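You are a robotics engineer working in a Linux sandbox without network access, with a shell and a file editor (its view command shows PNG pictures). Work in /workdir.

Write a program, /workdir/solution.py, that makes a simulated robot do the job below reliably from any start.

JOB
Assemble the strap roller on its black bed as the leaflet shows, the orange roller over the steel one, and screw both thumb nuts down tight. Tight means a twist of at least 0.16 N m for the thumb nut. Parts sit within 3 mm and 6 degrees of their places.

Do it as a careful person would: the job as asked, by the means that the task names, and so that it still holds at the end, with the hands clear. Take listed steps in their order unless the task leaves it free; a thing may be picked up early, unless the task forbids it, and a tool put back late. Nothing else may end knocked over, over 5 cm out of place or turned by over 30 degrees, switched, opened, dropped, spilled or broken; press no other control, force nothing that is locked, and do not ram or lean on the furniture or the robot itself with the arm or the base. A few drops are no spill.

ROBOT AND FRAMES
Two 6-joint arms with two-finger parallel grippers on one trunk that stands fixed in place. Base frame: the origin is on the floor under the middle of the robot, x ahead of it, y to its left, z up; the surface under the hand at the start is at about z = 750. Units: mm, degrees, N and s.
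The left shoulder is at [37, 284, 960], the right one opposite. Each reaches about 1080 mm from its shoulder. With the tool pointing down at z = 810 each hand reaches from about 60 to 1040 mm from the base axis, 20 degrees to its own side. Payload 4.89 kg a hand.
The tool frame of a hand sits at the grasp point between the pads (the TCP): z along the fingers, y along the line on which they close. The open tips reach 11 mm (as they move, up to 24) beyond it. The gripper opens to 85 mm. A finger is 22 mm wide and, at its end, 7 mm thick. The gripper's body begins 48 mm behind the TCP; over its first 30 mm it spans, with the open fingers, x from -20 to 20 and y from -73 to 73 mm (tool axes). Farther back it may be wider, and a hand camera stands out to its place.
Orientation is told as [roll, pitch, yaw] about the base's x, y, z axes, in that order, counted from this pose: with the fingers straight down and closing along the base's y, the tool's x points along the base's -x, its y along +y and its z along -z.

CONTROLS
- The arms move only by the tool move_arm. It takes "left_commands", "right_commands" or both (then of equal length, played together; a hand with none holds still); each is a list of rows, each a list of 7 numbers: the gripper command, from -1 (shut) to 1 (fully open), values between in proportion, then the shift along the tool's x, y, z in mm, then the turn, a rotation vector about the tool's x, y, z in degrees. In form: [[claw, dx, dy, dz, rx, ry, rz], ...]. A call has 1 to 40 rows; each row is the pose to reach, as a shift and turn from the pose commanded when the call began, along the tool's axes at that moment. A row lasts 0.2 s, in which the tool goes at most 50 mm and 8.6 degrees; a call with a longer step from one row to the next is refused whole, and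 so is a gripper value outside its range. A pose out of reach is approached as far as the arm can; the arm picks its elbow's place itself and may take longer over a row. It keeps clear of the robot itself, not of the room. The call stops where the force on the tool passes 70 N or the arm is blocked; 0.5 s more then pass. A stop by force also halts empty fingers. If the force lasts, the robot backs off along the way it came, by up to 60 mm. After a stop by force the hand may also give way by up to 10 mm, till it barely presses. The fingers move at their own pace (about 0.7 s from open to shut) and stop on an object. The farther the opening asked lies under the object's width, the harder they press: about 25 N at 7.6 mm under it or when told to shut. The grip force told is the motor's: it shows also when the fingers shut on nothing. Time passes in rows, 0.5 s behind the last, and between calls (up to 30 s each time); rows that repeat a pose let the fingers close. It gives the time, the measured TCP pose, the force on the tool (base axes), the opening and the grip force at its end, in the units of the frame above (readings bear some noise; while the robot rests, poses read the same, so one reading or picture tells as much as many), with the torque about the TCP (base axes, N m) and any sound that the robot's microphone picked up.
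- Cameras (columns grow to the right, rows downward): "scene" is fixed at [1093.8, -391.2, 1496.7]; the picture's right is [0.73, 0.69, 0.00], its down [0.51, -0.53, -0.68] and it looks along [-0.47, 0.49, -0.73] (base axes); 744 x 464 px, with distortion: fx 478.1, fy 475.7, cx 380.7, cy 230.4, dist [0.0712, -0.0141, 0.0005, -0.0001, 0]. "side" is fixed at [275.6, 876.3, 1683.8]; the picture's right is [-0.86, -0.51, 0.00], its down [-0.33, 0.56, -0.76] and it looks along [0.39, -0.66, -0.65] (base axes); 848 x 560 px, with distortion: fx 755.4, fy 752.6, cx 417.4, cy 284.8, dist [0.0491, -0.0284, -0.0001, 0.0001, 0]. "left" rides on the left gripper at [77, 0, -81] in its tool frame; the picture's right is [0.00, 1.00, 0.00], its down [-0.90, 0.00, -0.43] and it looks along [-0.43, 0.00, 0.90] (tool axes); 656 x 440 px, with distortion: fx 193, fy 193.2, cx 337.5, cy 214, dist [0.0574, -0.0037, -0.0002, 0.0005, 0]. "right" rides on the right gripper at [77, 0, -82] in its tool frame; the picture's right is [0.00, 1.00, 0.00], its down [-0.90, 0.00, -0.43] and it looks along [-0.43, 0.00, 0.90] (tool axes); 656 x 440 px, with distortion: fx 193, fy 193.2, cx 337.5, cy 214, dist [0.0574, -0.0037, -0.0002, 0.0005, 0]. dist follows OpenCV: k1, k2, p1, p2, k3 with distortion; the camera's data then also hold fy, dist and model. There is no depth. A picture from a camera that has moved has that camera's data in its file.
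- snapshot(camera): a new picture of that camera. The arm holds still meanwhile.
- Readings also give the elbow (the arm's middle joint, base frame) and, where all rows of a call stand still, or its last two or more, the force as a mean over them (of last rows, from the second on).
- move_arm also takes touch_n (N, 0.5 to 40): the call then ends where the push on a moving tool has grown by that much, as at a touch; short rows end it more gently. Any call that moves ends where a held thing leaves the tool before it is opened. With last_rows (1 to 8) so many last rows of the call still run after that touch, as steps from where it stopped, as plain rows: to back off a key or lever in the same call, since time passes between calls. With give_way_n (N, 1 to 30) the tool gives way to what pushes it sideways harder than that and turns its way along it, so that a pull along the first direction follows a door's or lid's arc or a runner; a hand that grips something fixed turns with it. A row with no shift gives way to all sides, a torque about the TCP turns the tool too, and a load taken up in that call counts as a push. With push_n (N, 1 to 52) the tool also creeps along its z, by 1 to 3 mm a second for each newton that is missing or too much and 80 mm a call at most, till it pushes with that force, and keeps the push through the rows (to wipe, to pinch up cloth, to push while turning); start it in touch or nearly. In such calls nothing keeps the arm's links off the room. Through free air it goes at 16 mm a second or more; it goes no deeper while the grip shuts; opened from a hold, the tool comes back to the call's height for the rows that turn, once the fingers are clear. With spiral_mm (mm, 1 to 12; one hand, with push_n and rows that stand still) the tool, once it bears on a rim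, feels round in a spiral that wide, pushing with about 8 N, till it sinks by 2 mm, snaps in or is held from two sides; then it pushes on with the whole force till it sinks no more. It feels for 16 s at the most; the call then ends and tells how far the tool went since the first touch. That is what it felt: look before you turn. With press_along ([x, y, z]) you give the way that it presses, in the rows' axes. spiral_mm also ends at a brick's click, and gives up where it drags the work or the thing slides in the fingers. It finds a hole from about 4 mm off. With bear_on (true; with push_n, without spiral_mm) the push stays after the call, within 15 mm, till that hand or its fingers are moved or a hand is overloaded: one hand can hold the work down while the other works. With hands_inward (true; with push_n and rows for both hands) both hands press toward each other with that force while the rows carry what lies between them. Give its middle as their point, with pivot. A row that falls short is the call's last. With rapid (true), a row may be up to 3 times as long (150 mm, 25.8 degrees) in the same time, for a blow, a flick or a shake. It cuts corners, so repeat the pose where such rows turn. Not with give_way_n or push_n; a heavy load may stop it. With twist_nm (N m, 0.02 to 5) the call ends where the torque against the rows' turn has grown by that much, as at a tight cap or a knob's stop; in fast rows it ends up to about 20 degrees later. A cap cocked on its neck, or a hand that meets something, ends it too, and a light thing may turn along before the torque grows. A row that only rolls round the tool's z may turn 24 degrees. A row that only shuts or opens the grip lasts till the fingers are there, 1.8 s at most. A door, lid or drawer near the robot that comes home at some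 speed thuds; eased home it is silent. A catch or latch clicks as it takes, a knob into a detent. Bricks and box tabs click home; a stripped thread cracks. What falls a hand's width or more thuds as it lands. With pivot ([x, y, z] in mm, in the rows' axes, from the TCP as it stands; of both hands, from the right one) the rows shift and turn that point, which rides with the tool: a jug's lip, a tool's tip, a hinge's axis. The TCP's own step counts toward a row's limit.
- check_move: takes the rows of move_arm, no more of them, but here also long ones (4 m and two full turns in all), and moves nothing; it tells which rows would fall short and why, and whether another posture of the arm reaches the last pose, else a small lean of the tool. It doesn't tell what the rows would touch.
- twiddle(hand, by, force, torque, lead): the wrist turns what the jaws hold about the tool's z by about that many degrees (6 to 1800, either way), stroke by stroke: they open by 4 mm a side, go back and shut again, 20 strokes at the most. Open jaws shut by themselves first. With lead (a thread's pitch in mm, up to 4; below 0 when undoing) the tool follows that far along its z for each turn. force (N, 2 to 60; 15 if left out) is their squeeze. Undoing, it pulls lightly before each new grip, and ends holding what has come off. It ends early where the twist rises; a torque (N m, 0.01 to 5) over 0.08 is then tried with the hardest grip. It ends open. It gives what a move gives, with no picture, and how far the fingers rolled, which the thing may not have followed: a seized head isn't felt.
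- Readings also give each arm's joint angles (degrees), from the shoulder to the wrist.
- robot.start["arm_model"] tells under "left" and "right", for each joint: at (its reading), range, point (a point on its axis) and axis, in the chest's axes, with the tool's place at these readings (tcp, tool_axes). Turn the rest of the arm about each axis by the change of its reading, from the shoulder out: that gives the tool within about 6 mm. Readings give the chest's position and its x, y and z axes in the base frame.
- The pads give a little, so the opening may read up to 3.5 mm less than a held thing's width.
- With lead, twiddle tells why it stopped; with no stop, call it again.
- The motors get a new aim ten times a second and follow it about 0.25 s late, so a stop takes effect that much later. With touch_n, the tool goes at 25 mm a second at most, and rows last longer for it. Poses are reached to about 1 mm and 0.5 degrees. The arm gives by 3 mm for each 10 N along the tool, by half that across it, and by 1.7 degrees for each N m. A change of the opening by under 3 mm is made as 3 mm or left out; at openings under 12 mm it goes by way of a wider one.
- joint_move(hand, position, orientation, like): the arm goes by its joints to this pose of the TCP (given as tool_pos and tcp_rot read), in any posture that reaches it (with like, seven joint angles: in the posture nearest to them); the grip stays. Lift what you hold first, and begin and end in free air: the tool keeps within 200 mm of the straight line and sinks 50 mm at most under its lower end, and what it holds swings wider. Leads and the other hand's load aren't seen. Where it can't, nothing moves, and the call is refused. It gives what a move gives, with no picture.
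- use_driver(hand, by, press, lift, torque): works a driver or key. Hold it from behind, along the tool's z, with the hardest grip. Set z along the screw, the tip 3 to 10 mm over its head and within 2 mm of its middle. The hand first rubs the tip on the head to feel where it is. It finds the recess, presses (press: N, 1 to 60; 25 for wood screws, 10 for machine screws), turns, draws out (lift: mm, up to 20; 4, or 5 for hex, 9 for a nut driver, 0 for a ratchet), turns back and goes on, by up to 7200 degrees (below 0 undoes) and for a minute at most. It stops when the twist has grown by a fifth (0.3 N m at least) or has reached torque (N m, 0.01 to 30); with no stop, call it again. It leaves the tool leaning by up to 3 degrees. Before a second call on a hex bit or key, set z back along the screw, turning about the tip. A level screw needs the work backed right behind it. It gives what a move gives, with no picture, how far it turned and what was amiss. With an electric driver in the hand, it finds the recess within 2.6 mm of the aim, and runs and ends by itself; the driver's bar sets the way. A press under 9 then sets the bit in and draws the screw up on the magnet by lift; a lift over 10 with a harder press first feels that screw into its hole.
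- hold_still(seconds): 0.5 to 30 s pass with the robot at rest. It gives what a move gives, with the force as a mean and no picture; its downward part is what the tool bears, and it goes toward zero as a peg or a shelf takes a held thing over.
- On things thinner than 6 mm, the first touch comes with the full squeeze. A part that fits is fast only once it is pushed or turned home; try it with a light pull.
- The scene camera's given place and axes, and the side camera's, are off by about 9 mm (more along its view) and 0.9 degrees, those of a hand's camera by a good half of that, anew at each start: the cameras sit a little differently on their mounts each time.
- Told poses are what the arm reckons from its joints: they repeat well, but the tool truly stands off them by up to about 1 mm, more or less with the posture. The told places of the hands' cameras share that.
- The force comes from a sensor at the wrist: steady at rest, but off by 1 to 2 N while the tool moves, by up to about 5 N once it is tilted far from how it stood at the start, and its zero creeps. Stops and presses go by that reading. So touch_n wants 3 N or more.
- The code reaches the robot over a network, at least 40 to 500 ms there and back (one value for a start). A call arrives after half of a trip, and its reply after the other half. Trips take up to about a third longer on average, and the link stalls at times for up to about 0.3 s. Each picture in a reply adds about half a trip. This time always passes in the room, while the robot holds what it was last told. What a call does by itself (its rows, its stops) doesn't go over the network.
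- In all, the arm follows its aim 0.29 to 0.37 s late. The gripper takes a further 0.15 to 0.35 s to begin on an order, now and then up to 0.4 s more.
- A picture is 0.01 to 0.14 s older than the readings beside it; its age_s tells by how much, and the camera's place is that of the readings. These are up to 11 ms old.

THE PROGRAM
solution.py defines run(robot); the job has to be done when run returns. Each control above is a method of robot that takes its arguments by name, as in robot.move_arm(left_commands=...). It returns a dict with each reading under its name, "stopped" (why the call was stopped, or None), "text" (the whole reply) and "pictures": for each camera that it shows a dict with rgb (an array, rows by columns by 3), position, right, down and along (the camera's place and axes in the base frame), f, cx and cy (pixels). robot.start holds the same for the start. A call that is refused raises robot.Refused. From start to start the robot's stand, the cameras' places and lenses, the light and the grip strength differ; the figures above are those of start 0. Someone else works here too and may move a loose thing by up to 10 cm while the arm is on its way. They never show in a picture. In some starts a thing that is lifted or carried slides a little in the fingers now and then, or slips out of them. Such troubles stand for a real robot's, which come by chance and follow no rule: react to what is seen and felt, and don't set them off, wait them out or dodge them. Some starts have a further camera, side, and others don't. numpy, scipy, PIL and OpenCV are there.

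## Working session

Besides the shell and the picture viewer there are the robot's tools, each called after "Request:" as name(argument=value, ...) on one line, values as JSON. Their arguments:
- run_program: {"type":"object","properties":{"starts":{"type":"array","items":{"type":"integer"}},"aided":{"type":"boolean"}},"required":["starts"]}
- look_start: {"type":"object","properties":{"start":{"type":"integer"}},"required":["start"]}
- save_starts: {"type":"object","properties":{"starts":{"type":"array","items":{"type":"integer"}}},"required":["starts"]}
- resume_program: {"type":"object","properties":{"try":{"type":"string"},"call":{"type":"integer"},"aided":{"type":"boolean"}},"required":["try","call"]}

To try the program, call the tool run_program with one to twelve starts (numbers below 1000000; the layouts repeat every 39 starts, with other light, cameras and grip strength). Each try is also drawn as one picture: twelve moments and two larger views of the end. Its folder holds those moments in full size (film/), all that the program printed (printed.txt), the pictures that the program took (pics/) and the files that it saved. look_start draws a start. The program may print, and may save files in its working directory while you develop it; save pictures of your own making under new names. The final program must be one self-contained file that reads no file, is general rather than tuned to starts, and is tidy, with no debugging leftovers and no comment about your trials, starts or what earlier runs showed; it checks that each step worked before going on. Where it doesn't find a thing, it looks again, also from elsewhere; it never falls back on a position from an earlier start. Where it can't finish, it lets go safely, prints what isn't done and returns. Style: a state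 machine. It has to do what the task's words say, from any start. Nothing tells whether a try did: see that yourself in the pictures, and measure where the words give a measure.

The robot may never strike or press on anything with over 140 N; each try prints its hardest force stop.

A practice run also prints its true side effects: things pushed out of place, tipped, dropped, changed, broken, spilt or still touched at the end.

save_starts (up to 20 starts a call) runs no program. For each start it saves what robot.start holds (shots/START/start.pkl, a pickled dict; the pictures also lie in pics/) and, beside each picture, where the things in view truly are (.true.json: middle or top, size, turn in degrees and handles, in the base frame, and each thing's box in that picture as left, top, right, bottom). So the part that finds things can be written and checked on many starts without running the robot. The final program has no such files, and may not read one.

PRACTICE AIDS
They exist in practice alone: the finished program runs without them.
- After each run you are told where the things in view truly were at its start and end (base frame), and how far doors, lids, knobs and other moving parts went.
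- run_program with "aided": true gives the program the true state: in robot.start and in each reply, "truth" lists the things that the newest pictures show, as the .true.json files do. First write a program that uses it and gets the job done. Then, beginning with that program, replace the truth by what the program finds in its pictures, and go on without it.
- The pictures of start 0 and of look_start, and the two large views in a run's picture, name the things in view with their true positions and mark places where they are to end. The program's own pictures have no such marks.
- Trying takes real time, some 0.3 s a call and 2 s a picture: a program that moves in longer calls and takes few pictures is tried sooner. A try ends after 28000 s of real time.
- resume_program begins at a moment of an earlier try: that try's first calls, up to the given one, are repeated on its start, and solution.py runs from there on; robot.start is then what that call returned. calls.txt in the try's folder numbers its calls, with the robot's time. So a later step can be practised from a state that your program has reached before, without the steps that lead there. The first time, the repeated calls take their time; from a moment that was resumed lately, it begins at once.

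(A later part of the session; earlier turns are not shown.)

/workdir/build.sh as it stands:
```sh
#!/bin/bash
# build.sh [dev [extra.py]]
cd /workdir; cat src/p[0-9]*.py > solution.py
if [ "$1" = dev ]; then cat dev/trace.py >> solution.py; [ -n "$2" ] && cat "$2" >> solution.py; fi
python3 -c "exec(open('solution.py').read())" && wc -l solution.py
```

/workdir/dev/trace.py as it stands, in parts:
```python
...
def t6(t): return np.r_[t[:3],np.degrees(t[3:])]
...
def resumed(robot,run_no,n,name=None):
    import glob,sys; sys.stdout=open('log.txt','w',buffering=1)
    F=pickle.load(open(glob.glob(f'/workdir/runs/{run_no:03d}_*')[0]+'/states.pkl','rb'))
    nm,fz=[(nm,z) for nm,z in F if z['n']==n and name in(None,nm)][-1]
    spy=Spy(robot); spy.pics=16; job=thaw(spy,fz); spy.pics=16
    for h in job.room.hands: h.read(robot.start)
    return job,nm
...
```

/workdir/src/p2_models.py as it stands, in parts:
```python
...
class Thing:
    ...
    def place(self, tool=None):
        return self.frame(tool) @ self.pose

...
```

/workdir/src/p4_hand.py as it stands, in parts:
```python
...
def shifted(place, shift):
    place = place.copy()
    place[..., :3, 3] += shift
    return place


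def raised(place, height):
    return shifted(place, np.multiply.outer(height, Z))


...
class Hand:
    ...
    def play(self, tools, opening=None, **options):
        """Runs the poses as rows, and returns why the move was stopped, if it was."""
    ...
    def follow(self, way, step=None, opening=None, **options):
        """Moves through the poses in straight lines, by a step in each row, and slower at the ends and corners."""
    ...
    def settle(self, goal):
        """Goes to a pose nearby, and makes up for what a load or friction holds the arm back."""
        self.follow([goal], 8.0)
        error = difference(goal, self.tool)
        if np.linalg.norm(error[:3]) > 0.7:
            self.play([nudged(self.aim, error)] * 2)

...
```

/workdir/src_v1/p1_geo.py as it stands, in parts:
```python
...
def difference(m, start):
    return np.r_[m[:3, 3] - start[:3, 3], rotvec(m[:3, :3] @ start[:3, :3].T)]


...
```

```bash
cd /workdir; cut -c1-260 runs/012_start18/log.txt
```

```text
    #62 t=127.5 move l n=2 {'push_n': 9.0, 'spiral_mm': 1.5, 'press_along': [-0.13, -0.0, 0.99]} p=[772.9, 103.9, 894.2] r=[0.0, 7.2, -90.1] F=[-0.6, 0.2, -1.6] T=[-0.06, -0.08, 0.01] o=41.9 
      TEXT left joints allow a turn about the tool's z of: [100.0, -240.0] | the left tool went since the first touch: [1.4, 0.3, -79.7]
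      height 19.64 off [ 1.5   0.72 19.64 -0.02 -0.11 -0.16]
    #63 t=130.4 move l n=11  p=[772.9, 103.9, 977.7] r=[0.0, 7.2, -90.1] F=[-0.1, -0.4, -2.1] T=[0.03, -0.02, -0.01] o=41.9 
    #64 t=131.4 move l n=1  p=[771.1, 103.2, 977.9] r=[0.5, 7.3, -89.6] F=[2.8, 1.2, -1.7] T=[0.01, -0.26, -0.05] o=41.9 
    #65 t=132.5 move l n=2  p=[771.3, 103.0, 977.8] r=[0.1, 7.2, -90.3] F=[5.4, 1.1, -3.9] T=[0.03, -0.35, -0.07] o=41.9 
      settled err [ 0.81  0.33 -0.14 -0.02 -0.21 -0.38]
    #66 t=134.4 move l n=6 {'touch_n': 5} p=[771.2, 102.3, 974.2] r=[0.1, 7.3, -90.4] F=[2.5, -1.0, -2.4] T=[0.01, -0.34, -0.06] o=41.9 stopped in row 6 (left hand): TOUCH
      height 99.65 off [-0.1  -0.82 99.65  0.08 -0.21 -0.48]
    #67 t=151.7 move l n=2 {'push_n': 9.0, 'spiral_mm': 1.5, 'press_along': [-0.13, -0.0, 0.99]} p=[773.3, 103.0, 893.8] r=[-1.5, 7.3, -89.5] F=[1.0, -0.1, -3.0] T=[-0.01, -0.19, 0.0] o=41.9 
      TEXT left joints allow a turn about the tool's z of: [100.0, -240.0] | the left tool went since the first touch: [2.0, 0.5, -80.2]
      height 19.26 off [ 0.81 -0.13 19.26  0.07  1.38  0.63]
    #68 t=154.6 move l n=11  p=[773.5, 103.2, 978.6] r=[-1.9, 7.3, -89.5] F=[-0.4, -0.2, -3.0] T=[0.02, -0.12, -0.03] o=41.9 
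    #69 t=155.8 move l n=1  p=[771.8, 101.9, 977.7] r=[-0.4, 7.2, -89.8] F=[-0.6, 1.0, -2.1] T=[0.0, -0.08, -0.02] o=41.9 
      settled err [-0.49  0.13 -0.24 -0.02  0.29  0.19]
    #70 t=157.7 move l n=6 {'touch_n': 5} p=[772.1, 102.1, 970.3] r=[-0.5, 7.1, -89.8] F=[-0.7, 0.0, -2.4] T=[0.02, -0.09, 0.01] o=41.9 
      height 95.73 off [ 0.33 -1.15 95.73 -0.12  0.39  0.2 ]
    #71 t=170.4 move l n=2 {'push_n': 9.0, 'spiral_mm': 2.5, 'press_along': [-0.12, 0.01, 0.99]} p=[772.4, 102.6, 889.0] r=[-0.5, 7.0, -89.8] F=[-0.6, 3.8, -2.6] T=[0.08, -0.26, -0.05] o=41.9 
      TEXT left joints allow a turn about the tool's z of: [100.0, -240.0]
      height 14.41 off [ 0.63 -0.72 14.41 -0.22  0.39  0.2 ]
    #72 t=173.6 move l n=12  p=[771.8, 101.8, 979.0] r=[-0.5, 7.1, -89.8] F=[-0.2, 0.6, -2.7] T=[-0.02, -0.02, -0.02] o=41.9 
    #73 t=174.5 move l n=1  p=[771.8, 102.8, 978.4] r=[0.1, 7.4, -90.3] F=[-0.7, -0.8, -2.9] T=[0.1, -0.11, 0.0] o=41.9 
    #74 t=175.6 move l n=2  p=[772.8, 103.2, 978.0] r=[-0.1, 7.2, -89.8] F=[-0.6, -1.0, -2.2] T=[-0.08, 0.04, 0.02] o=41.9 
      settled err [ 0.31 -0.27  0.06 -0.02 -0.01  0.15]
    #75 t=177.5 move l n=6 {'touch_n': 5} p=[772.6, 102.9, 974.0] r=[-0.1, 7.4, -89.8] F=[-1.1, -0.8, -1.2] T=[0.08, -0.15, -0.01] o=41.9 stopped in row 6 (left hand): TOUCH
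      height 99.46 off [ 1.1  -0.15 99.46  0.18 -0.01  0.15]
    #76 t=190.1 move l n=2 {'push_n': 9.0, 'spiral_mm': 2.5, 'press_along': [-0.13, 0.0, 0.99]} p=[772.5, 102.8, 893.5] r=[0.6, 7.0, -89.2] F=[-0.6, -0.8, -1.8] T=[0.1, -0.05, 0.01] o=41.9 
      TEXT left joints allow a turn about the tool's z of: [100.0, -240.0] | the left tool went since the first touch: [-0.1, -0.1, -80.1]
      height 18.92 off [ 1.41 -0.51 18.92 -0.22 -0.7   0.66]
```

```bash
cd /workdir; cat > dev/x1.py <<'E'
def run(robot):
    job,nm=resumed(robot,11,61,'feel'); h=job.hand; base=h.aim
    def rep(): print('      height',round(job.height,2),'off',t6(difference(job.part.place(),job.transfer.target)))
    for k,off in enumerate([(0,0),(-.7,-.3),(.6,-1.4),(.8,0.3),(-.5,-1.4),(0,.2),(.8,-.5),(0,.2)]):
        if k:
            h.follow([raised(base,4)],8); h.settle(shifted(raised(base,4),[*off,0])); h.follow([raised(h.aim,-8)],1.5,touch_n=5); rep()
        if job.height<98.5: continue
        if k<6:
            c=raised(h.aim,-2.0); a=np.radians(np.arange(18)*50); r=np.linspace(.5,1.6,18)
            h.play([shifted(c,[q*np.cos(b),q*np.sin(b),0]) for q,b in zip(r,a)]+[c]*2); rep()
            h.follow([raised(h.aim,-4)],1.5,touch_n=5); rep()
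        else:
            h.follow([raised(h.aim,-10)],1.5,touch_n=18); rep()
E
./build.sh dev dev/x1.py
```

```text
1644 solution.py
```

Request:
resume_program(try="011_start18", call=61)

```text
start 18: the program ran to its end; ended at 195 s after 42 calls; force stops 0; side effects: sr cheek0 is still touched; picture: runs/013_start18/film.png
truly, at the start (base frame, mm): slotted cheek middle [805.0, 205.0, 811.0], turned 90.0 degrees; brass pressure pad middle [723.0, 205.0, 788.0], turned -90.0 degrees; slotted cheek middle [805.0, -77.0, 811.0], turned 0.0 degrees; brass pressure pad middle [723.0, -72.0, 788.0], turned -90.0 degrees; steel roller middle [817.0, -180.0, 793.0], turned -166.0 degrees; rubber roller middle [757.0, -180.0, 793.0], turned -166.0 degrees; bridge bar middle [705.0, -190.0, 788.0], turned -90.0 degrees; strap guide middle [730.0, -325.0, 797.0], turned 0.0 degrees; thumb nut middle [817.0, -275.0, 782.0], turned -90.0 degrees; thumb nut middle [817.0, -335.0, 782.0], turned -90.0 degrees; roller bed middle [760.0, 55.0, 846.0], turned -90.0 degrees; cream project board middle [858.0, -60.0, 774.0], turned -90.0 degrees; narrow cloth offcut middle [865.0, 271.0, 751.0], its own corners [[795.0, 325.0, 751.0], [849.0, 222.0, 752.0], [932.0, 251.0, 750.0], [934.0, 305.0, 762.0]], 100% lying open
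truly, at the end (base frame, mm): slotted cheek middle [771.0, 109.0, 935.0], turned 90.0 degrees; brass pressure pad middle [723.0, 205.0, 788.0], turned -90.0 degrees; slotted cheek middle [805.0, -77.0, 811.0], turned 0.0 degrees; brass pressure pad middle [723.0, -72.0, 788.0], turned -90.0 degrees; steel roller middle [817.0, -180.0, 793.0], turned -165.0 degrees; rubber roller middle [757.0, -180.0, 793.0], turned -165.0 degrees; bridge bar middle [705.0, -190.0, 788.0], turned -90.0 degrees; strap guide middle [730.0, -325.0, 798.0], turned 0.0 degrees; thumb nut middle [817.0, -275.0, 782.0], turned -90.0 degrees; thumb nut middle [817.0, -335.0, 782.0], turned -90.0 degrees; roller bed middle [760.0, 55.0, 846.0], turned -90.0 degrees; leaflet middle [937.0, -20.0, 932.0], turned -90.0 degrees; cream project board middle [857.0, -60.0, 774.0], turned -90.0 degrees; narrow cloth offcut middle [865.0, 271.0, 751.0], its own corners [[795.0, 325.0, 751.0], [849.0, 222.0, 752.0], [932.0, 251.0, 750.0], [934.0, 305.0, 762.0]], 100% lying open; large cloth offcut middle [965.0, 223.0, 754.0], its own corners [[919.0, 305.0, 761.0], [880.0, 200.0, 753.0], [1033.0, 114.0, 752.0], [1042.0, 260.0, 751.0]], 100% lying open; curl of ravelled yarn middle [903.0, 297.0, 755.0], its own corners [[904.0, 309.0, 753.0], [890.0, 296.0, 751.0], [899.0, 286.0, 755.0], [921.0, 295.0, 760.0]], 100% lying open
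```

```bash
cd /workdir; cut -c1-200 runs/013_start18/log.txt | grep -v "move l n=[12] "
```

```text
    #62 t=122.9 move l n=20  p=[771.3, 103.6, 973.9] r=[0.2, 7.3, -90.2] F=[-0.1, -1.0, 3.6] T=[0.09, -0.18, -0.02] o=41.9 
      height 99.35 off [ 0.05  0.48 99.35  0.08 -0.31 -0.29]
    #63 t=124.2 move l n=3 {'touch_n': 5} p=[771.3, 103.5, 973.9] r=[0.1, 7.3, -90.2] F=[0.4, -0.3, 0.0] T=[0.07, -0.14, -0.02] o=41.9 stopped in row 3 (left hand): TOUCH
      height 99.35 off [-0.02  0.38 99.35  0.08 -0.21 -0.28]
      settled err [ 0.91 -0.17  0.96 -0.02 -0.11  0.14]
    #67 t=129.1 move l n=6 {'touch_n': 5} p=[771.4, 102.8, 974.1] r=[0.2, 7.2, -89.8] F=[1.4, -1.0, -2.5] T=[0.07, -0.24, -0.03] o=41.9 stopped in row 6 (left hand): TOUCH
      height 99.54 off [ 0.1  -0.38 99.54 -0.02 -0.31  0.11]
    #68 t=133.9 move l n=20  p=[771.6, 102.7, 974.1] r=[0.0, 7.3, -89.5] F=[3.0, 0.0, 2.3] T=[0.12, -0.47, -0.07] o=41.9 
      height 99.55 off [ 0.13 -0.42 99.55  0.08 -0.11  0.44]
    #69 t=135.2 move l n=3 {'touch_n': 5} p=[771.7, 103.0, 974.1] r=[-0.2, 7.1, -89.6] F=[2.4, -0.9, -1.0] T=[0.06, -0.41, -0.06] o=41.9 stopped in row 3 (left hand): TOUCH
      height 99.52 off [ 0.11 -0.25 99.52 -0.12  0.09  0.36]
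      settled err [-0.39  0.63  0.46 -0.02  0.29 -0.11]
    #73 t=140.0 move l n=6 {'touch_n': 5} p=[771.4, 102.0, 974.2] r=[-0.3, 7.3, -90.1] F=[-0.2, 0.6, -1.0] T=[0.03, -0.07, 0.0] o=41.9 stopped in row 6 (left hand): TOUCH
      height 99.65 off [-0.2  -1.12 99.65  0.08  0.19 -0.13]
    #74 t=144.8 move l n=20  p=[771.6, 101.8, 972.0] r=[-0.3, 7.0, -90.1] F=[0.9, 0.3, -1.9] T=[0.04, -0.2, -0.03] o=41.9 
      height 97.41 off [-0.   -1.52 97.41 -0.22  0.19 -0.13]
    #75 t=146.1 move l n=3 {'touch_n': 5} p=[771.6, 101.8, 968.1] r=[-0.1, 6.9, -90.1] F=[1.9, 0.2, -1.6] T=[0.01, -0.22, -0.04] o=41.9 
      height 93.5 off [ 0.13 -1.59 93.5  -0.32 -0.01 -0.15]
      settled err [ 0.41 -0.67  0.16 -0.32  0.09 -0.14]
    #79 t=151.1 move l n=6 {'touch_n': 5} p=[772.8, 103.1, 974.2] r=[-0.1, 7.3, -90.1] F=[-0.1, -1.1, -2.1] T=[0.08, -0.04, 0.0] o=41.9 stopped in row 6 (left hand): TOUCH
      height 99.65 off [ 1.33 -0.02 99.65  0.08 -0.01 -0.15]
    #80 t=155.9 move l n=20  p=[772.8, 103.9, 974.2] r=[0.0, 7.2, -90.1] F=[-1.0, -1.9, 5.0] T=[0.0, -0.13, -0.01] o=41.9 
      height 99.64 off [ 1.4   0.72 99.64 -0.02 -0.11 -0.16]
    #81 t=157.3 move l n=3 {'touch_n': 5} p=[772.8, 103.7, 974.2] r=[0.0, 7.3, -90.1] F=[-0.4, -1.0, 1.4] T=[0.03, -0.15, -0.01] o=41.9 stopped in row 3 (left hand): TOUCH
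      height 99.65 off [ 1.4   0.58 99.65  0.08 -0.11 -0.16]
      settled err [ 0.01  0.03  1.46 -0.12 -0.31 -0.19]
    #85 t=162.6 move l n=6 {'touch_n': 5} p=[770.9, 101.5, 973.7] r=[0.3, 7.2, -90.1] F=[0.2, 0.5, -2.7] T=[0.04, -0.01, 0.01] o=41.9 stopped in row 6 (left hand): TOUCH
      height 99.14 off [-0.29 -1.69 99.14 -0.02 -0.41 -0.2 ]
    #86 t=167.3 move l n=20  p=[771.1, 101.7, 973.7] r=[0.1, 7.0, -89.7] F=[3.2, 1.2, 2.6] T=[0.09, -0.24, -0.04] o=41.9 
      height 99.11 off [-0.27 -1.62 99.11 -0.22 -0.21  0.22]
    #87 t=168.6 move l n=3 {'touch_n': 5} p=[771.0, 101.4, 973.6] r=[0.2, 7.1, -89.7] F=[0.7, 0.6, -0.3] T=[-0.01, -0.04, 0.0] o=41.9 stopped in row 3 (left hand): TOUCH
      height 99.02 off [-0.31 -1.85 99.02 -0.12 -0.31  0.21]
      settled err [-0.09 -0.77  1.16 -0.02  0.09  0.06]
    #91 t=173.7 move l n=6 {'touch_n': 5} p=[771.1, 102.9, 973.9] r=[-0.2, 7.3, -89.9] F=[0.4, -1.0, -1.8] T=[0.09, -0.04, -0.02] o=41.9 stopped in row 6 (left hand): TOUCH
      height 99.35 off [-0.46 -0.22 99.35  0.08  0.09  0.06]
    #92 t=178.4 move l n=20  p=[771.2, 103.9, 974.1] r=[-0.3, 7.2, -90.0] F=[2.4, -1.6, 2.8] T=[-0.1, -0.21, -0.04] o=41.9 
      height 99.54 off [-0.41  0.72 99.54 -0.02  0.19 -0.03]
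    #93 t=179.7 move l n=3 {'touch_n': 5} p=[771.1, 103.8, 974.1] r=[-0.2, 7.3, -90.0] F=[0.7, -0.5, -0.6] T=[-0.02, -0.02, -0.01] o=41.9 stopped in row 3 (left hand): TOUCH
      height 99.55 off [-0.45  0.68 99.55  0.08  0.09 -0.04]
      settled err [ 0.51 -0.27 -0.04  0.08  0.19 -0.03]
    #97 t=184.9 move l n=6 {'touch_n': 5} p=[772.6, 102.1, 974.2] r=[-0.3, 7.3, -90.0] F=[-0.6, -0.4, -1.4] T=[0.04, -0.08, -0.01] o=41.9 stopped in row 6 (left hand): TOUCH
      height 99.65 off [ 0.99 -1.02 99.65  0.08  0.19 -0.03]
    #98 t=187.2 move l n=7 {'touch_n': 18} p=[772.8, 102.6, 974.0] r=[-0.3, 7.2, -89.9] F=[-0.8, -1.9, 1.0] T=[0.07, 0.0, 0.01] o=41.9 stopped in row 7 (left hand): TOUCH
      height 99.44 off [ 1.17 -0.58 99.44 -0.02  0.19  0.07]
      settled err [ 0.11  0.63  0.56  0.18  0.29 -0.01]
    #102 t=192.1 move l n=6 {'touch_n': 5} p=[771.5, 104.0, 974.2] r=[-0.5, 7.5, -90.0] F=[-0.2, -1.3, -1.9] T=[0.15, -0.06, -0.01] o=41.9 stopped in row 6 (left hand): TOUCH
      height 99.67 off [-0.25  1.02 99.67  0.28  0.39  0.  ]
    #103 t=194.5 move l n=7 {'touch_n': 18} p=[771.6, 103.3, 973.8] r=[-0.2, 7.8, -90.0] F=[-0.2, -1.0, 0.7] T=[0.11, -0.04, 0.01] o=41.9 stopped in row 7 (left hand): TOUCH
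      height 99.3 off [ 0.05  0.52 99.3   0.58  0.09 -0.04]
```

```bash
cd /workdir; ls; ls src dev runs; wc -l src/* dev/*.py; cat build.sh
```

```text
build.sh
dev
pics
runs
shots
solution.py
src
src_v1
start0
v
dev:
base.py
geo.py
lib.py
meas.pkl
measure.py
mont.py
showshots.py
t1.py
t10.py
t2.py
t3.py
t4.py
t5.py
t6.py
t7.py
t8.py
t9.py
trace.py
x1.py

runs:
003_start0
004_start18
005_start18
006_start2
007_start18
008_start18
009_start18
010_start18
011_start18
012_start18
013_start18

src:
p1_geo.py
p2_models.py
p3_vision.py
p4_hand.py
p5_plan.py
p6_room.py
p7_job.py
   192 src/p1_geo.py
   255 src/p2_models.py
   308 src/p3_vision.py
   175 src/p4_hand.py
   202 src/p5_plan.py
   179 src/p6_room.py
   220 src/p7_job.py
   101 dev/base.py
   170 dev/geo.py
    48 dev/lib.py
   116 dev/measure.py
    15 dev/mont.py
    10 dev/showshots.py
    22 dev/t1.py
    34 dev/t10.py
    17 dev/t2.py
    23 dev/t3.py
    18 dev/t4.py
    14 dev/t5.py
    10 dev/t6.py
    42 dev/t7.py
    16 dev/t8.py
    12 dev/t9.py
   100 dev/trace.py
    13 dev/x1.py
  2312 total
#!/bin/bash
# build.sh [dev [extra.py]]
cd /workdir; cat src/p[0-9]*.py > solution.py
if [ "$1" = dev ]; then cat dev/trace.py >> solution.py; [ -n "$2" ] && cat "$2" >> solution.py; fi
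python3 -c "exec(open('solution.py').read())" && wc -l solution.py
```

```bash
cd /workdir; cat src/p1*.py src/p2*.py
```

```text
"""Assembles the strap roller in the leaflet's order and tightens its thumb nuts.

The hand cameras are calibrated on the bed, and every part is found by matching the edges of its model to their
pictures. Hand, grip and path are planned for reach and clearance. A state machine picks each part, measures it in
the fingers, lowers it by touch, checks its seat, and searches for it again if it was moved or lost.
Lengths are in mm, angles in degrees unless they are part of a twist, and poses are 4 x 4 matrices.
"""
from collections import Counter
from dataclasses import dataclass, field
from functools import lru_cache
from itertools import product

import cv2
import numpy as np
from scipy.spatial.transform import Rotation

X, Y, Z = np.eye(3)
SIGNS = np.array(list(product((1, -1), repeat=3)))


# ---------------------------------------------------------------- geometry

def pose(p=(0, 0, 0), turn=None):
    """A 4 x 4 pose from a place and a rotation matrix."""
    m = np.eye(4)
    m[:3, 3] = p
    if turn is not None:
        m[:3, :3] = turn
    return m


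def about(axis, degrees):
    return cv2.Rodrigues(np.asarray(axis, float) * np.radians(degrees))[0]


def inverse(m):
    return pose(-m[:3, :3].T @ m[:3, 3], m[:3, :3].T)


def apply(m, points):
    return np.asarray(points, float) @ m[:3, :3].T + m[:3, 3]


def rotvec(turn):
    return Rotation.from_matrix(turn).as_rotvec()


def nudged(m, twist):
    """The pose shifted and turned about its own origin, along the outer axes."""
    return pose(m[:3, 3] + twist[:3], cv2.Rodrigues(np.array(twist[3:], float))[0] @ m[:3, :3])


def difference(m, start):
    return np.r_[m[:3, 3] - start[:3, 3], rotvec(m[:3, :3] @ start[:3, :3].T)]


def unit(v):
    v = np.asarray(v, float)
    return v / np.maximum(np.linalg.norm(v, axis=-1, keepdims=True), 1e-9)


class Boxes:
    """A body as a union of turned boxes."""

    def __init__(self, items=()):
        items = list(items)
        self.middle = np.array([i[0] for i in items], float).reshape(-1, 3)
        self.axes = np.array([i[1] for i in items], float).reshape(-1, 3, 3)
        self.half = np.array([i[2] for i in items], float).reshape(-1, 3)

    @staticmethod
    def of(middle, axes, half):
        boxes = Boxes()
        boxes.middle, boxes.axes, boxes.half = middle, axes, half
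        return boxes

    @staticmethod
    def join(bodies):
        bodies = [Boxes(), *bodies]
        return Boxes.of(*(np.concatenate([getattr(b, k) for b in bodies]) for k in ("middle", "axes", "half")))

    def at(self, m):
        return Boxes.of(apply(m, self.middle), m[:3, :3] @ self.axes, self.half)

    def hides(self, eye, points, margin):
        """Which points have a box, grown by the margin, between them and the eye."""
        if not len(self.half) or not len(points):
            return np.zeros(len(points), bool)
        start = np.einsum("bi,bij->bj", eye - self.middle, self.axes)[:, None]
        step = (points - eye) @ self.axes
        step[np.abs(step) < 1e-6] = 1e-6
        half = np.maximum(self.half + margin, 0.01)[:, None]
        middle, spread = -start / step, half / np.abs(step)
        enter, leave = (middle - spread).max(2), (middle + spread).min(2)
        return ((enter < leave) & (enter < 1) & (enter > 0)).any(0)

    def gap(self, other, limit=25.0):
        """A lower bound of the distance between two bodies, up to the limit."""
        apart = other.middle[None] - self.middle[:, None]
        extent = [(np.abs(b.axes) * b.half[:, None]).sum(2) for b in (self, other)]
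        i, j = np.nonzero((np.abs(apart) - extent[0][:, None] - extent[1][None]).max(2) < limit)
        if not len(i):
            return limit
        a, b = self.axes[i].transpose(0, 2, 1), other.axes[j].transpose(0, 2, 1)
        crossed = np.cross(a[:, :, None], b[:, None]).reshape(-1, 9, 3)
        lines = np.concatenate([a, b, unit(crossed)], 1)
        gaps = (np.abs(lines @ apart[i, j][:, :, None]) - np.abs(lines @ self.axes[i]) @ self.half[i][:, :, None]
                - np.abs(lines @ other.axes[j]) @ other.half[j][:, :, None])[:, :, 0]
        gaps[:, 6:][np.linalg.norm(crossed, axis=2) < 1e-3] = -1e3
        return min(limit, gaps.max(1).min())


def block(xs, ys, zs):
    spans = np.sort(np.array([xs, ys, zs], float))
    return spans.mean(1), np.eye(3), (spans[:, 1] - spans[:, 0]) / 2


def circle(radius, x=0.0, y=0.0, corners=36):
    angles = (np.arange(corners) + 0.5) * 2 * np.pi / corners
    return np.c_[x + radius * np.cos(angles), y + radius * np.sin(angles)]


def rounded(xs, ys, radii):
    """A rectangle's outline with rounded corners, anticlockwise from the corner at the highest x and y."""
    outline = []
    for k, radius in enumerate(np.broadcast_to(radii, 4)):
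        sx, sy = ((1, 1), (-1, 1), (-1, -1), (1, -1))[k]
        angles = np.radians(90 * k + np.linspace(0, 90, 7 if radius else 1))
        outline.append(np.c_[xs[sx > 0] + radius * (np.cos(angles) - sx), ys[sy > 0] + radius * (np.sin(angles) - sy)])
    return np.vstack(outline)


class Shape:
    """What a thing looks like: sampled edges with the normals of their two faces, and boxes that fill it."""

    def __init__(self, spacing=2.0):
        self.spacing, self.lines, self.blocks = spacing, [], []

    def line(self, a, b, face, other_face, smooth=False):
        a, b = np.array(a, float), np.array(b, float)
        length = np.linalg.norm(b - a)
        count = max(1, int(round(length / self.spacing + 0.013)))
        for share in (np.arange(count) + 0.5) / count:
            self.lines.append(np.r_[a + share * (b - a), unit(b - a), face, other_face, smooth, length / count])

    def rim(self, outline, z, up, closed=True):
        for a, b in zip(outline, np.roll(outline, -1, 0) if closed else outline[1:]):
            self.line([*a, z], [*b, z], up * Z, unit([b[1] - a[1], a[0] - b[0], 0]))

    def posts(self, outline, z0, z1, top_outline=None):
        sides = unit(np.c_[(np.roll(outline, -1, 0) - outline)[:, ::-1] * [1, -1], np.zeros(len(outline))])
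        tops = outline if top_outline is None else top_outline
        for corner, top, side, before in zip(outline, tops, sides, np.roll(sides, 1, 0)):
            self.line([*corner, z0], [*top, z1], side, before, smooth=side @ before > 0.8)

    def prism(self, outline, z0, z1):
        self.rim(outline, z0, -1)
        self.rim(outline, z1, 1)
        self.posts(outline, z0, z1)

    def fill(self, xs, ys, zs, radius=0.0):
        xs, ys, cut = np.sort(xs), np.sort(ys), np.array([radius, -radius]) * 0.6
        self.blocks.append(block(xs, ys + cut, zs))
        if radius:
            self.blocks.append(block(xs + cut, ys, zs))

    def fill_round(self, radius, zs, x=0.0, y=0.0, boxes=6):
        half = [radius, radius * np.tan(np.pi / 2 / boxes), (zs[1] - zs[0]) / 2]
        for k in range(boxes):
            self.blocks.append((np.array([x, y, np.mean(zs)]), about(Z, 180 * k / boxes), half))

    def done(self, frame=np.eye(4)):
        lines, turn = np.array(self.lines).reshape(-1, 14), frame[:3, :3].T
        self.points = apply(frame, lines[:, :3])
        self.along, self.face, self.other_face = lines[:, 3:6] @ turn, lines[:, 6:9] @ turn, lines[:, 9:12] @ turn
        self.smooth, self.length = lines[:, 12] > 0, lines[:, 13]
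        self.body = Boxes(self.blocks).at(frame)
        return self

    def seen_from(self, eye):
        """The edge samples that show from a place in the shape's frame."""
        rays = eye - self.points
        one, other = (rays * self.face).sum(1) > 0, (rays * self.other_face).sum(1) > 0
        index = np.nonzero(np.where(self.smooth, one ^ other, one | other))[0]
        return index[~self.body.hides(eye, self.points[index], -0.7)]

    @lru_cache(maxsize=None)
    def outline_from(self, direction):
        """A few dozen samples, spread evenly over the edges that show from afar in a direction."""
        index = self.seen_from(260 * unit(direction))
        lengths = np.cumsum(self.length[index] * np.linalg.norm(np.cross(self.along[index], unit(direction)), axis=1))
        return index[np.searchsorted(lengths, (np.arange(48) + 0.5) / 48 * lengths[-1])]


# ---------------------------------------------------------------- the kit

TABLE_Z = 750.0
BOARD_THICK, BED_TOP, STUD_TOP = 24.0, 25.0, 144.0
BOARD_X, BOARD_Y = (-75.0, 84.5), (-425.0, 195.0)
BED_X, BED_Y = (-47.7, 47.7), (-81.7, 81.7)
STUD_X, STUD_Y = 12.0, 61.0


def bed_shape():
    """The origin lies on the board, under the middle of the bed."""
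    shape = Shape(4.0)
    outline = rounded(BED_X, BED_Y, 7)
    shape.rim(outline, BED_TOP - 0.65, 1)
    shape.rim(outline, 0.9, -1)
    shape.fill(BED_X, BED_Y, (0, BED_TOP))
    shape.spacing = 3.0
    for side in (1, -1):
        stud, tip = circle(4, STUD_X, side * STUD_Y), circle(3, STUD_X, side * STUD_Y, 12)
        shape.posts(stud, BED_TOP + 4, STUD_TOP - 2.5)
        shape.rim(tip, STUD_TOP - 0.2, 1)
        shape.fill_round(4, (BED_TOP, STUD_TOP), STUD_X, side * STUD_Y, 4)
        for x, y in ((STUD_X, 45 * side), (-30, 15 * side)):
            shape.fill((x - 3, x + 3), (y - 3, y + 3), (BED_TOP, BED_TOP + 12))
    return shape.done()


def board_shape():
    """The project board in the bed's frame, with the table, the parts' cradles and the leaflet on its stand."""
    shape = Shape(8.0)
    shape.rim(rounded(BOARD_X, BOARD_Y, 0), 0, 1)
    shape.fill(BOARD_X, BOARD_Y, (-BOARD_THICK, 0))
    shape.fill((-900, 900), (-1200, 1200), (-100, -BOARD_THICK))
    for side in (1, -1):
        for x in (-3, 57):
            ys = -235 + side * np.array([37.0, 47.0])
            shape.fill((x - 14, x + 14), ys, (0, 11))
            shape.fill((x - 14, x - 8), ys, (0, 22))
            shape.fill((x + 8, x + 14), ys, (0, 22))
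        shape.fill((-72, -38), -245 + side * np.array([37.0, 47.0]), (0, 7))
    shape.fill((85, 270), (-295, 145), (-BOARD_THICK, 24))
    sheet = pose([80.5, -75, 25], about(Y, 36.1))
    for xs, zs in (((7, 15), (0, 30)), ((0, 12), (30, 330))):   # a finger may brush the sheet's lower edge
        middle, _, half = block(xs, (-212, 212), zs)
        shape.blocks.append((apply(sheet, middle), sheet[:3, :3], half))
    return shape.done()


def cheek_shape():
    shape = Shape()
    outline = rounded((-20.9, 20.9), (-16.9, 16.9), (12, 12, 0, 0))
    slot = [[-7.6, -16.9], [-7.6, -4.5], [7.6, -4.5], [7.6, -16.9]]
    shape.rim(outline, -36.9, -1)
    shape.posts(outline, -36.9, 36.8)
    shape.rim(np.vstack([outline[:-1], slot, outline[-1:]]), 36.8, 1)
    shape.rim(circle(4.6, 0, 7, 16)[::-1], 36.8, 1)
    shape.rim(circle(4.6, 0, 7, 16)[::-1], -36.9, -1)
    shape.line([-7.6, -16.9, -18], [7.6, -16.9, -18], -Y, Z)
    for side in (1, -1):
        shape.line([7.6 * side, -16.9, -18], [7.6 * side, -16.9, 36.8], -Y, -side * X)
        shape.fill((7.6 * side, 21 * side), (-17, 8), (-37, 37))
    shape.fill((-13, 13), (-4.5, 17), (-37, 37))
    shape.fill((-17.5, 17.5), (-4.5, 13.5), (-37, 37))
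    shape.fill((-21, 21), (-17, 0), (-37, -18))
    return shape.done()


def roller_shape():
    shape = Shape()
    shape.prism(circle(15, corners=48), -35, 35)
    shape.fill_round(15, (-35, 35))
    shape.fill_round(7, (-48.5, 48.5), boxes=3)
    for side in (1, -1):
        shape.posts(circle(7), 35 * side, 48 * side)
        shape.rim(circle(7, corners=20), 48 * side, side)
    return shape.done(pose(turn=about(X, 90)))


def pad_shape():
    shape = Shape(1.5)
    shape.prism(rounded((-6.8, 6.8), (-5.3, 5.3), 0), -13.85, 13.85)
    shape.fill((-7, 7), (-5.5, 5.5), (-14, 14))
    return shape.done()


def bridge_shape():
    shape = Shape(2.5)
    shape.prism(rounded((-11.8, 11.8), (-73.8, 73.8), 5.8), -5.9, 5.9)
    shape.fill((-12, 12), (-74, 74), (-6, 6), 5)
    for side, up in product((1, -1), repeat=2):
        shape.rim(circle(5, 0, STUD_Y * side, 16)[::-1], 5.9 * up, up)
    return shape.done()


def nut_shape():
    shape = Shape()
    shape.prism(circle(15, corners=12), -3, 8.4)
    shape.rim(circle(9, corners=24), -8.4, -1)
    shape.posts(circle(9, corners=24), -8.4, -3)
    shape.rim(circle(4.2, corners=16)[::-1], 8.4, 1)
    shape.rim(circle(4.2, corners=16)[::-1], -8.4, -1)
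    shape.fill_round(14.5, (-3, 8.5))
    shape.fill_round(9, (-8.5, -3), boxes=4)
    return shape.done()


def guide_shape():
    shape = Shape()
    outline = rounded((-12.8, 12.8), (-25.8, 25.8), 2.8)
    shape.rim(outline, -23.4, -1)
    shape.posts(outline, -23.4, 23.3)
    shape.fill((-13, 13), (-26, 26), (-23.5, 16.3), 2.5)
    for side in (1, -1):
        shape.rim(side * rounded((-12.8, 12.8), (11.1, 25.8), (2.8, 2.8, 0, 0)), 23.3, 1)
        shape.rim(circle(3.5, 0, 15 * side, 12)[::-1], -23.4, -1)
        shape.line([12.8 * side, -11.1, 16.3], [12.8 * side, 11.1, 16.3], side * X, Z)
        shape.fill((-13, 13), (11.1 * side, 26 * side), (0, 23.5), 2.5)
        for end in (1, -1):
            shape.line([12.8 * side, 11.1 * end, 16.3], [12.8 * side, 11.1 * end, 23.3], side * X, -end * Y)
    return shape.done()


@dataclass(eq=False)
class Kind:
    """A sort of part, with the origin in its middle and z up as it is mounted."""
    shape: Shape
    colour: str
    rests: list = field(default_factory=list)   # (turn, height of the origin, turn about the vertical that repeats it)
    alike: list = field(default_factory=list)   # turns that leave it the same
    jaws: list = field(default_factory=list)    # (closing axis, width, points to grip, lengths the tips pass them by)
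    swing: float = 180.0                        # how far a grip may lean about the closing axis


LEVEL = np.eye(3)
HALF_TURNS = [LEVEL, about(Z, 180), about(X, 180), about(Y, 180)]
ROLLER = dict(shape=roller_shape(), rests=[(LEVEL, 19.0, 180), (LEVEL, 15.0, 180)],
              alike=[about(Y, a) @ h for a in range(0, 360, 6) for h in HALF_TURNS[:2]],
              jaws=[(X, 30.0, [(0, 0, 0), (0, 12, 0), (0, -12, 0)], (10, 7))], swing=25.0)
BED = Kind(bed_shape(), "black", [(LEVEL, 0.0, 360)])
BOARD = Kind(board_shape(), "")
STEEL, RUBBER = Kind(colour="grey", **ROLLER), Kind(colour="orange", **ROLLER)
CHEEK = Kind(cheek_shape(), "green",
             [(LEVEL, 37.0, 360), (about(X, 90), 17.0, 360), (about(X, -90), 17.0, 360), (about(Y, 90), 21.0, 360),
              (about(Y, -90), 21.0, 360), (about(X, 180), 37.0, 360)], [LEVEL],
             [(X, 42.0, [(0, -4, 20), (0, -4, 0), (0, -4, -20)], (14, 4)),
              (Y, 34.0, [(0, 0, 20), (0, 0, 0), (0, 0, -20)], (14, 4))])
PAD = Kind(pad_shape(), "brass", [(LEVEL, 14.0, 180), (about(X, 90), 5.5, 180), (about(Y, 90), 7.0, 180)], HALF_TURNS,
           [(X, 14.0, [(0, 0, 6), (0, 0, 0)], (6, 3)), (Y, 11.0, [(0, 0, 6), (0, 0, 0)], (6, 3))])
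BRIDGE = Kind(bridge_shape(), "grey", [(LEVEL, 14.0, 180), (LEVEL, 6.0, 180), (about(Y, 90), 12.0, 180)], HALF_TURNS,
              [(X, 24.0, [(0, 0, 0), (0, 18, 0), (0, -18, 0)], (9, 4)), (Z, 12.0, [(0, 0, 0)], (6,))])
NUT = Kind(nut_shape(), "brass", [(LEVEL, 8.5, 30), (about(X, 180), 8.5, 30), (about(Y, 90), 14.5, 360)],
           [about(Z, a) for a in range(0, 360, 30)], [(X, 29.0, [(0, 0, 2.5)], (8.5, 4))])
GUIDE = Kind(guide_shape(), "blue",
             [(LEVEL, 23.5, 180), (about(Y, 90), 13.0, 360), (about(X, 90), 26.0, 360), (about(X, 180), 23.5, 180)],
             HALF_TURNS[:2], [(Y, 52.0, [(0, 0, 8), (0, 0, -6)], (14, 7)), (X, 26.0, [(0, 0, 4)], (10, 6))])


@dataclass(eq=False)
class Step:
    """One part's place in the leaflet."""
    name: str
    kind: Kind
    seat: np.ndarray       # in the bed's frame
    entry: float           # how far above the seat it first meets its guides
    lead_in: float = 3.0   # how much lower they hold it
    slots: tuple = ()      # the sides of the cheeks whose slots guide it


STEPS = [
    Step("left cheek", CHEEK, pose([STUD_X, 54, 62]), 119),
    Step("right cheek", CHEEK, pose([STUD_X, -54, 62], about(Z, 180)), 119),
    Step("steel roller", STEEL, pose([STUD_X, 0, 51]), 63, 15, (1, -1)),
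    Step("orange roller", RUBBER, pose([STUD_X, 0, 81]), 33, 15, (1, -1)),
    Step("left pressure pad", PAD, pose([STUD_X, 43, 102]), 11, slots=(1,)),
    Step("right pressure pad", PAD, pose([STUD_X, -43, 102]), 11, slots=(-1,)),
    Step("bridge bar", BRIDGE, pose([STUD_X, 0, 122]), 28),
    Step("left thumb nut", NUT, pose([STUD_X, STUD_Y, 136.5]), 16),
    Step("right thumb nut", NUT, pose([STUD_X, -STUD_Y, 136.5]), 16),
    Step("strap guide", GUIDE, pose([-30, 0, 48.5]), 12),
]


@dataclass(eq=False)
class Thing:
    """Something in the room. Its pose is told in the frame of what carries it, and is None while it is missing."""
    kind: Kind
    pose: np.ndarray = None
    holder: object = None      # the hand that holds it
    base: object = None        # the bed, once it is mounted
    step: Step = None
    last_seen: np.ndarray = None

    def frame(self, tool=None):
        if self.holder:
            return self.holder.tool if tool is None else tool
        return self.base.pose if self.base else np.eye(4)

    def place(self, tool=None):
        return self.frame(tool) @ self.pose

    def hand_over(self, holder=None, base=None):
        place = self.place()
        if self.holder:
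            self.holder.held = None
        if holder:
            holder.held = self
        self.holder, self.base = holder, base
        self.pose = inverse(self.frame()) @ place

    def go_missing(self):
        self.hand_over()
        self.last_seen, self.pose, self.step = self.pose, None, None


def bodies(things):
    return Boxes.join([t.kind.shape.body.at(t.place()) for t in things if t.pose is not None and t.holder is None])


# ---------------------------------------------------------------- the robot's shape

FULL_OPENING = 85.0
DOWN = np.diag([-1.0, 1.0, -1.0])
UPPER_ARM, FOREARM, SIDE_OFFSET, WRIST_OFFSET, HAND_LENGTH = 425.0, 392.0, 134.0, 100.0, 242.0


def tip_length(opening):
    """How far the finger tips reach beyond the TCP."""
    return np.sqrt(57.5 ** 2 - (opening / 2 - 5.5) ** 2) - 33.0


def beam(a, b, across, half_width, half_thickness):
    a, b = np.array(a, float), np.array(b, float)
    along = unit(b - a)
    return ((a + b) / 2, np.column_stack([across, np.cross(along, across), along]),
            [half_width, half_thickness, np.linalg.norm(b - a) / 2])


@lru_cache(maxsize=None)
def hand_body(opening, camera=True):
    """The gripper in its tool frame."""
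    tip, half, shut = tip_length(opening), opening / 2, 1 - opening / FULL_OPENING
    blocks = [block((-20, 20), (-22, 22), (-62, -48)), block((-20, 20), (-45, 45), (-100, -62)),
              block((-38, 38), (-38, 38), (-290, -95)), block((-60, -35), (-24, 24), (-132, -78))]
    for s in (1, -1):
        blocks += [block((-11, 11), (s * half, s * (half + 7)), (tip - 38, tip)),
                   block((-11, 11), (s * half, s * (half + 12)), (tip - 38, tip - 17)),
                   block((-13.5, 13.5), (s * (half + 1), s * (half + 16)), (tip - 50, tip - 35)),
                   beam((0, s * (half + 8), tip - 40), (0, s * (half + 28), tip - 52), X, 13.5, 7),
                   beam((0, s * (half + 25), tip - 46), (0, s * (62 - 7 * shut), 24 * shut - 93), X, 14, 7.5),
                   beam((0, s * 13, -77), (0, s * (half + 7.7), tip - 40), X, 19.5, 6.5)]
    if camera:
        blocks += [(np.array([83.0, 0, -94]), about(Y, -25.5), [17, 17, 17]), block((35, 80), (-8, 8), (-130, -95))]
    return Boxes(blocks)
```

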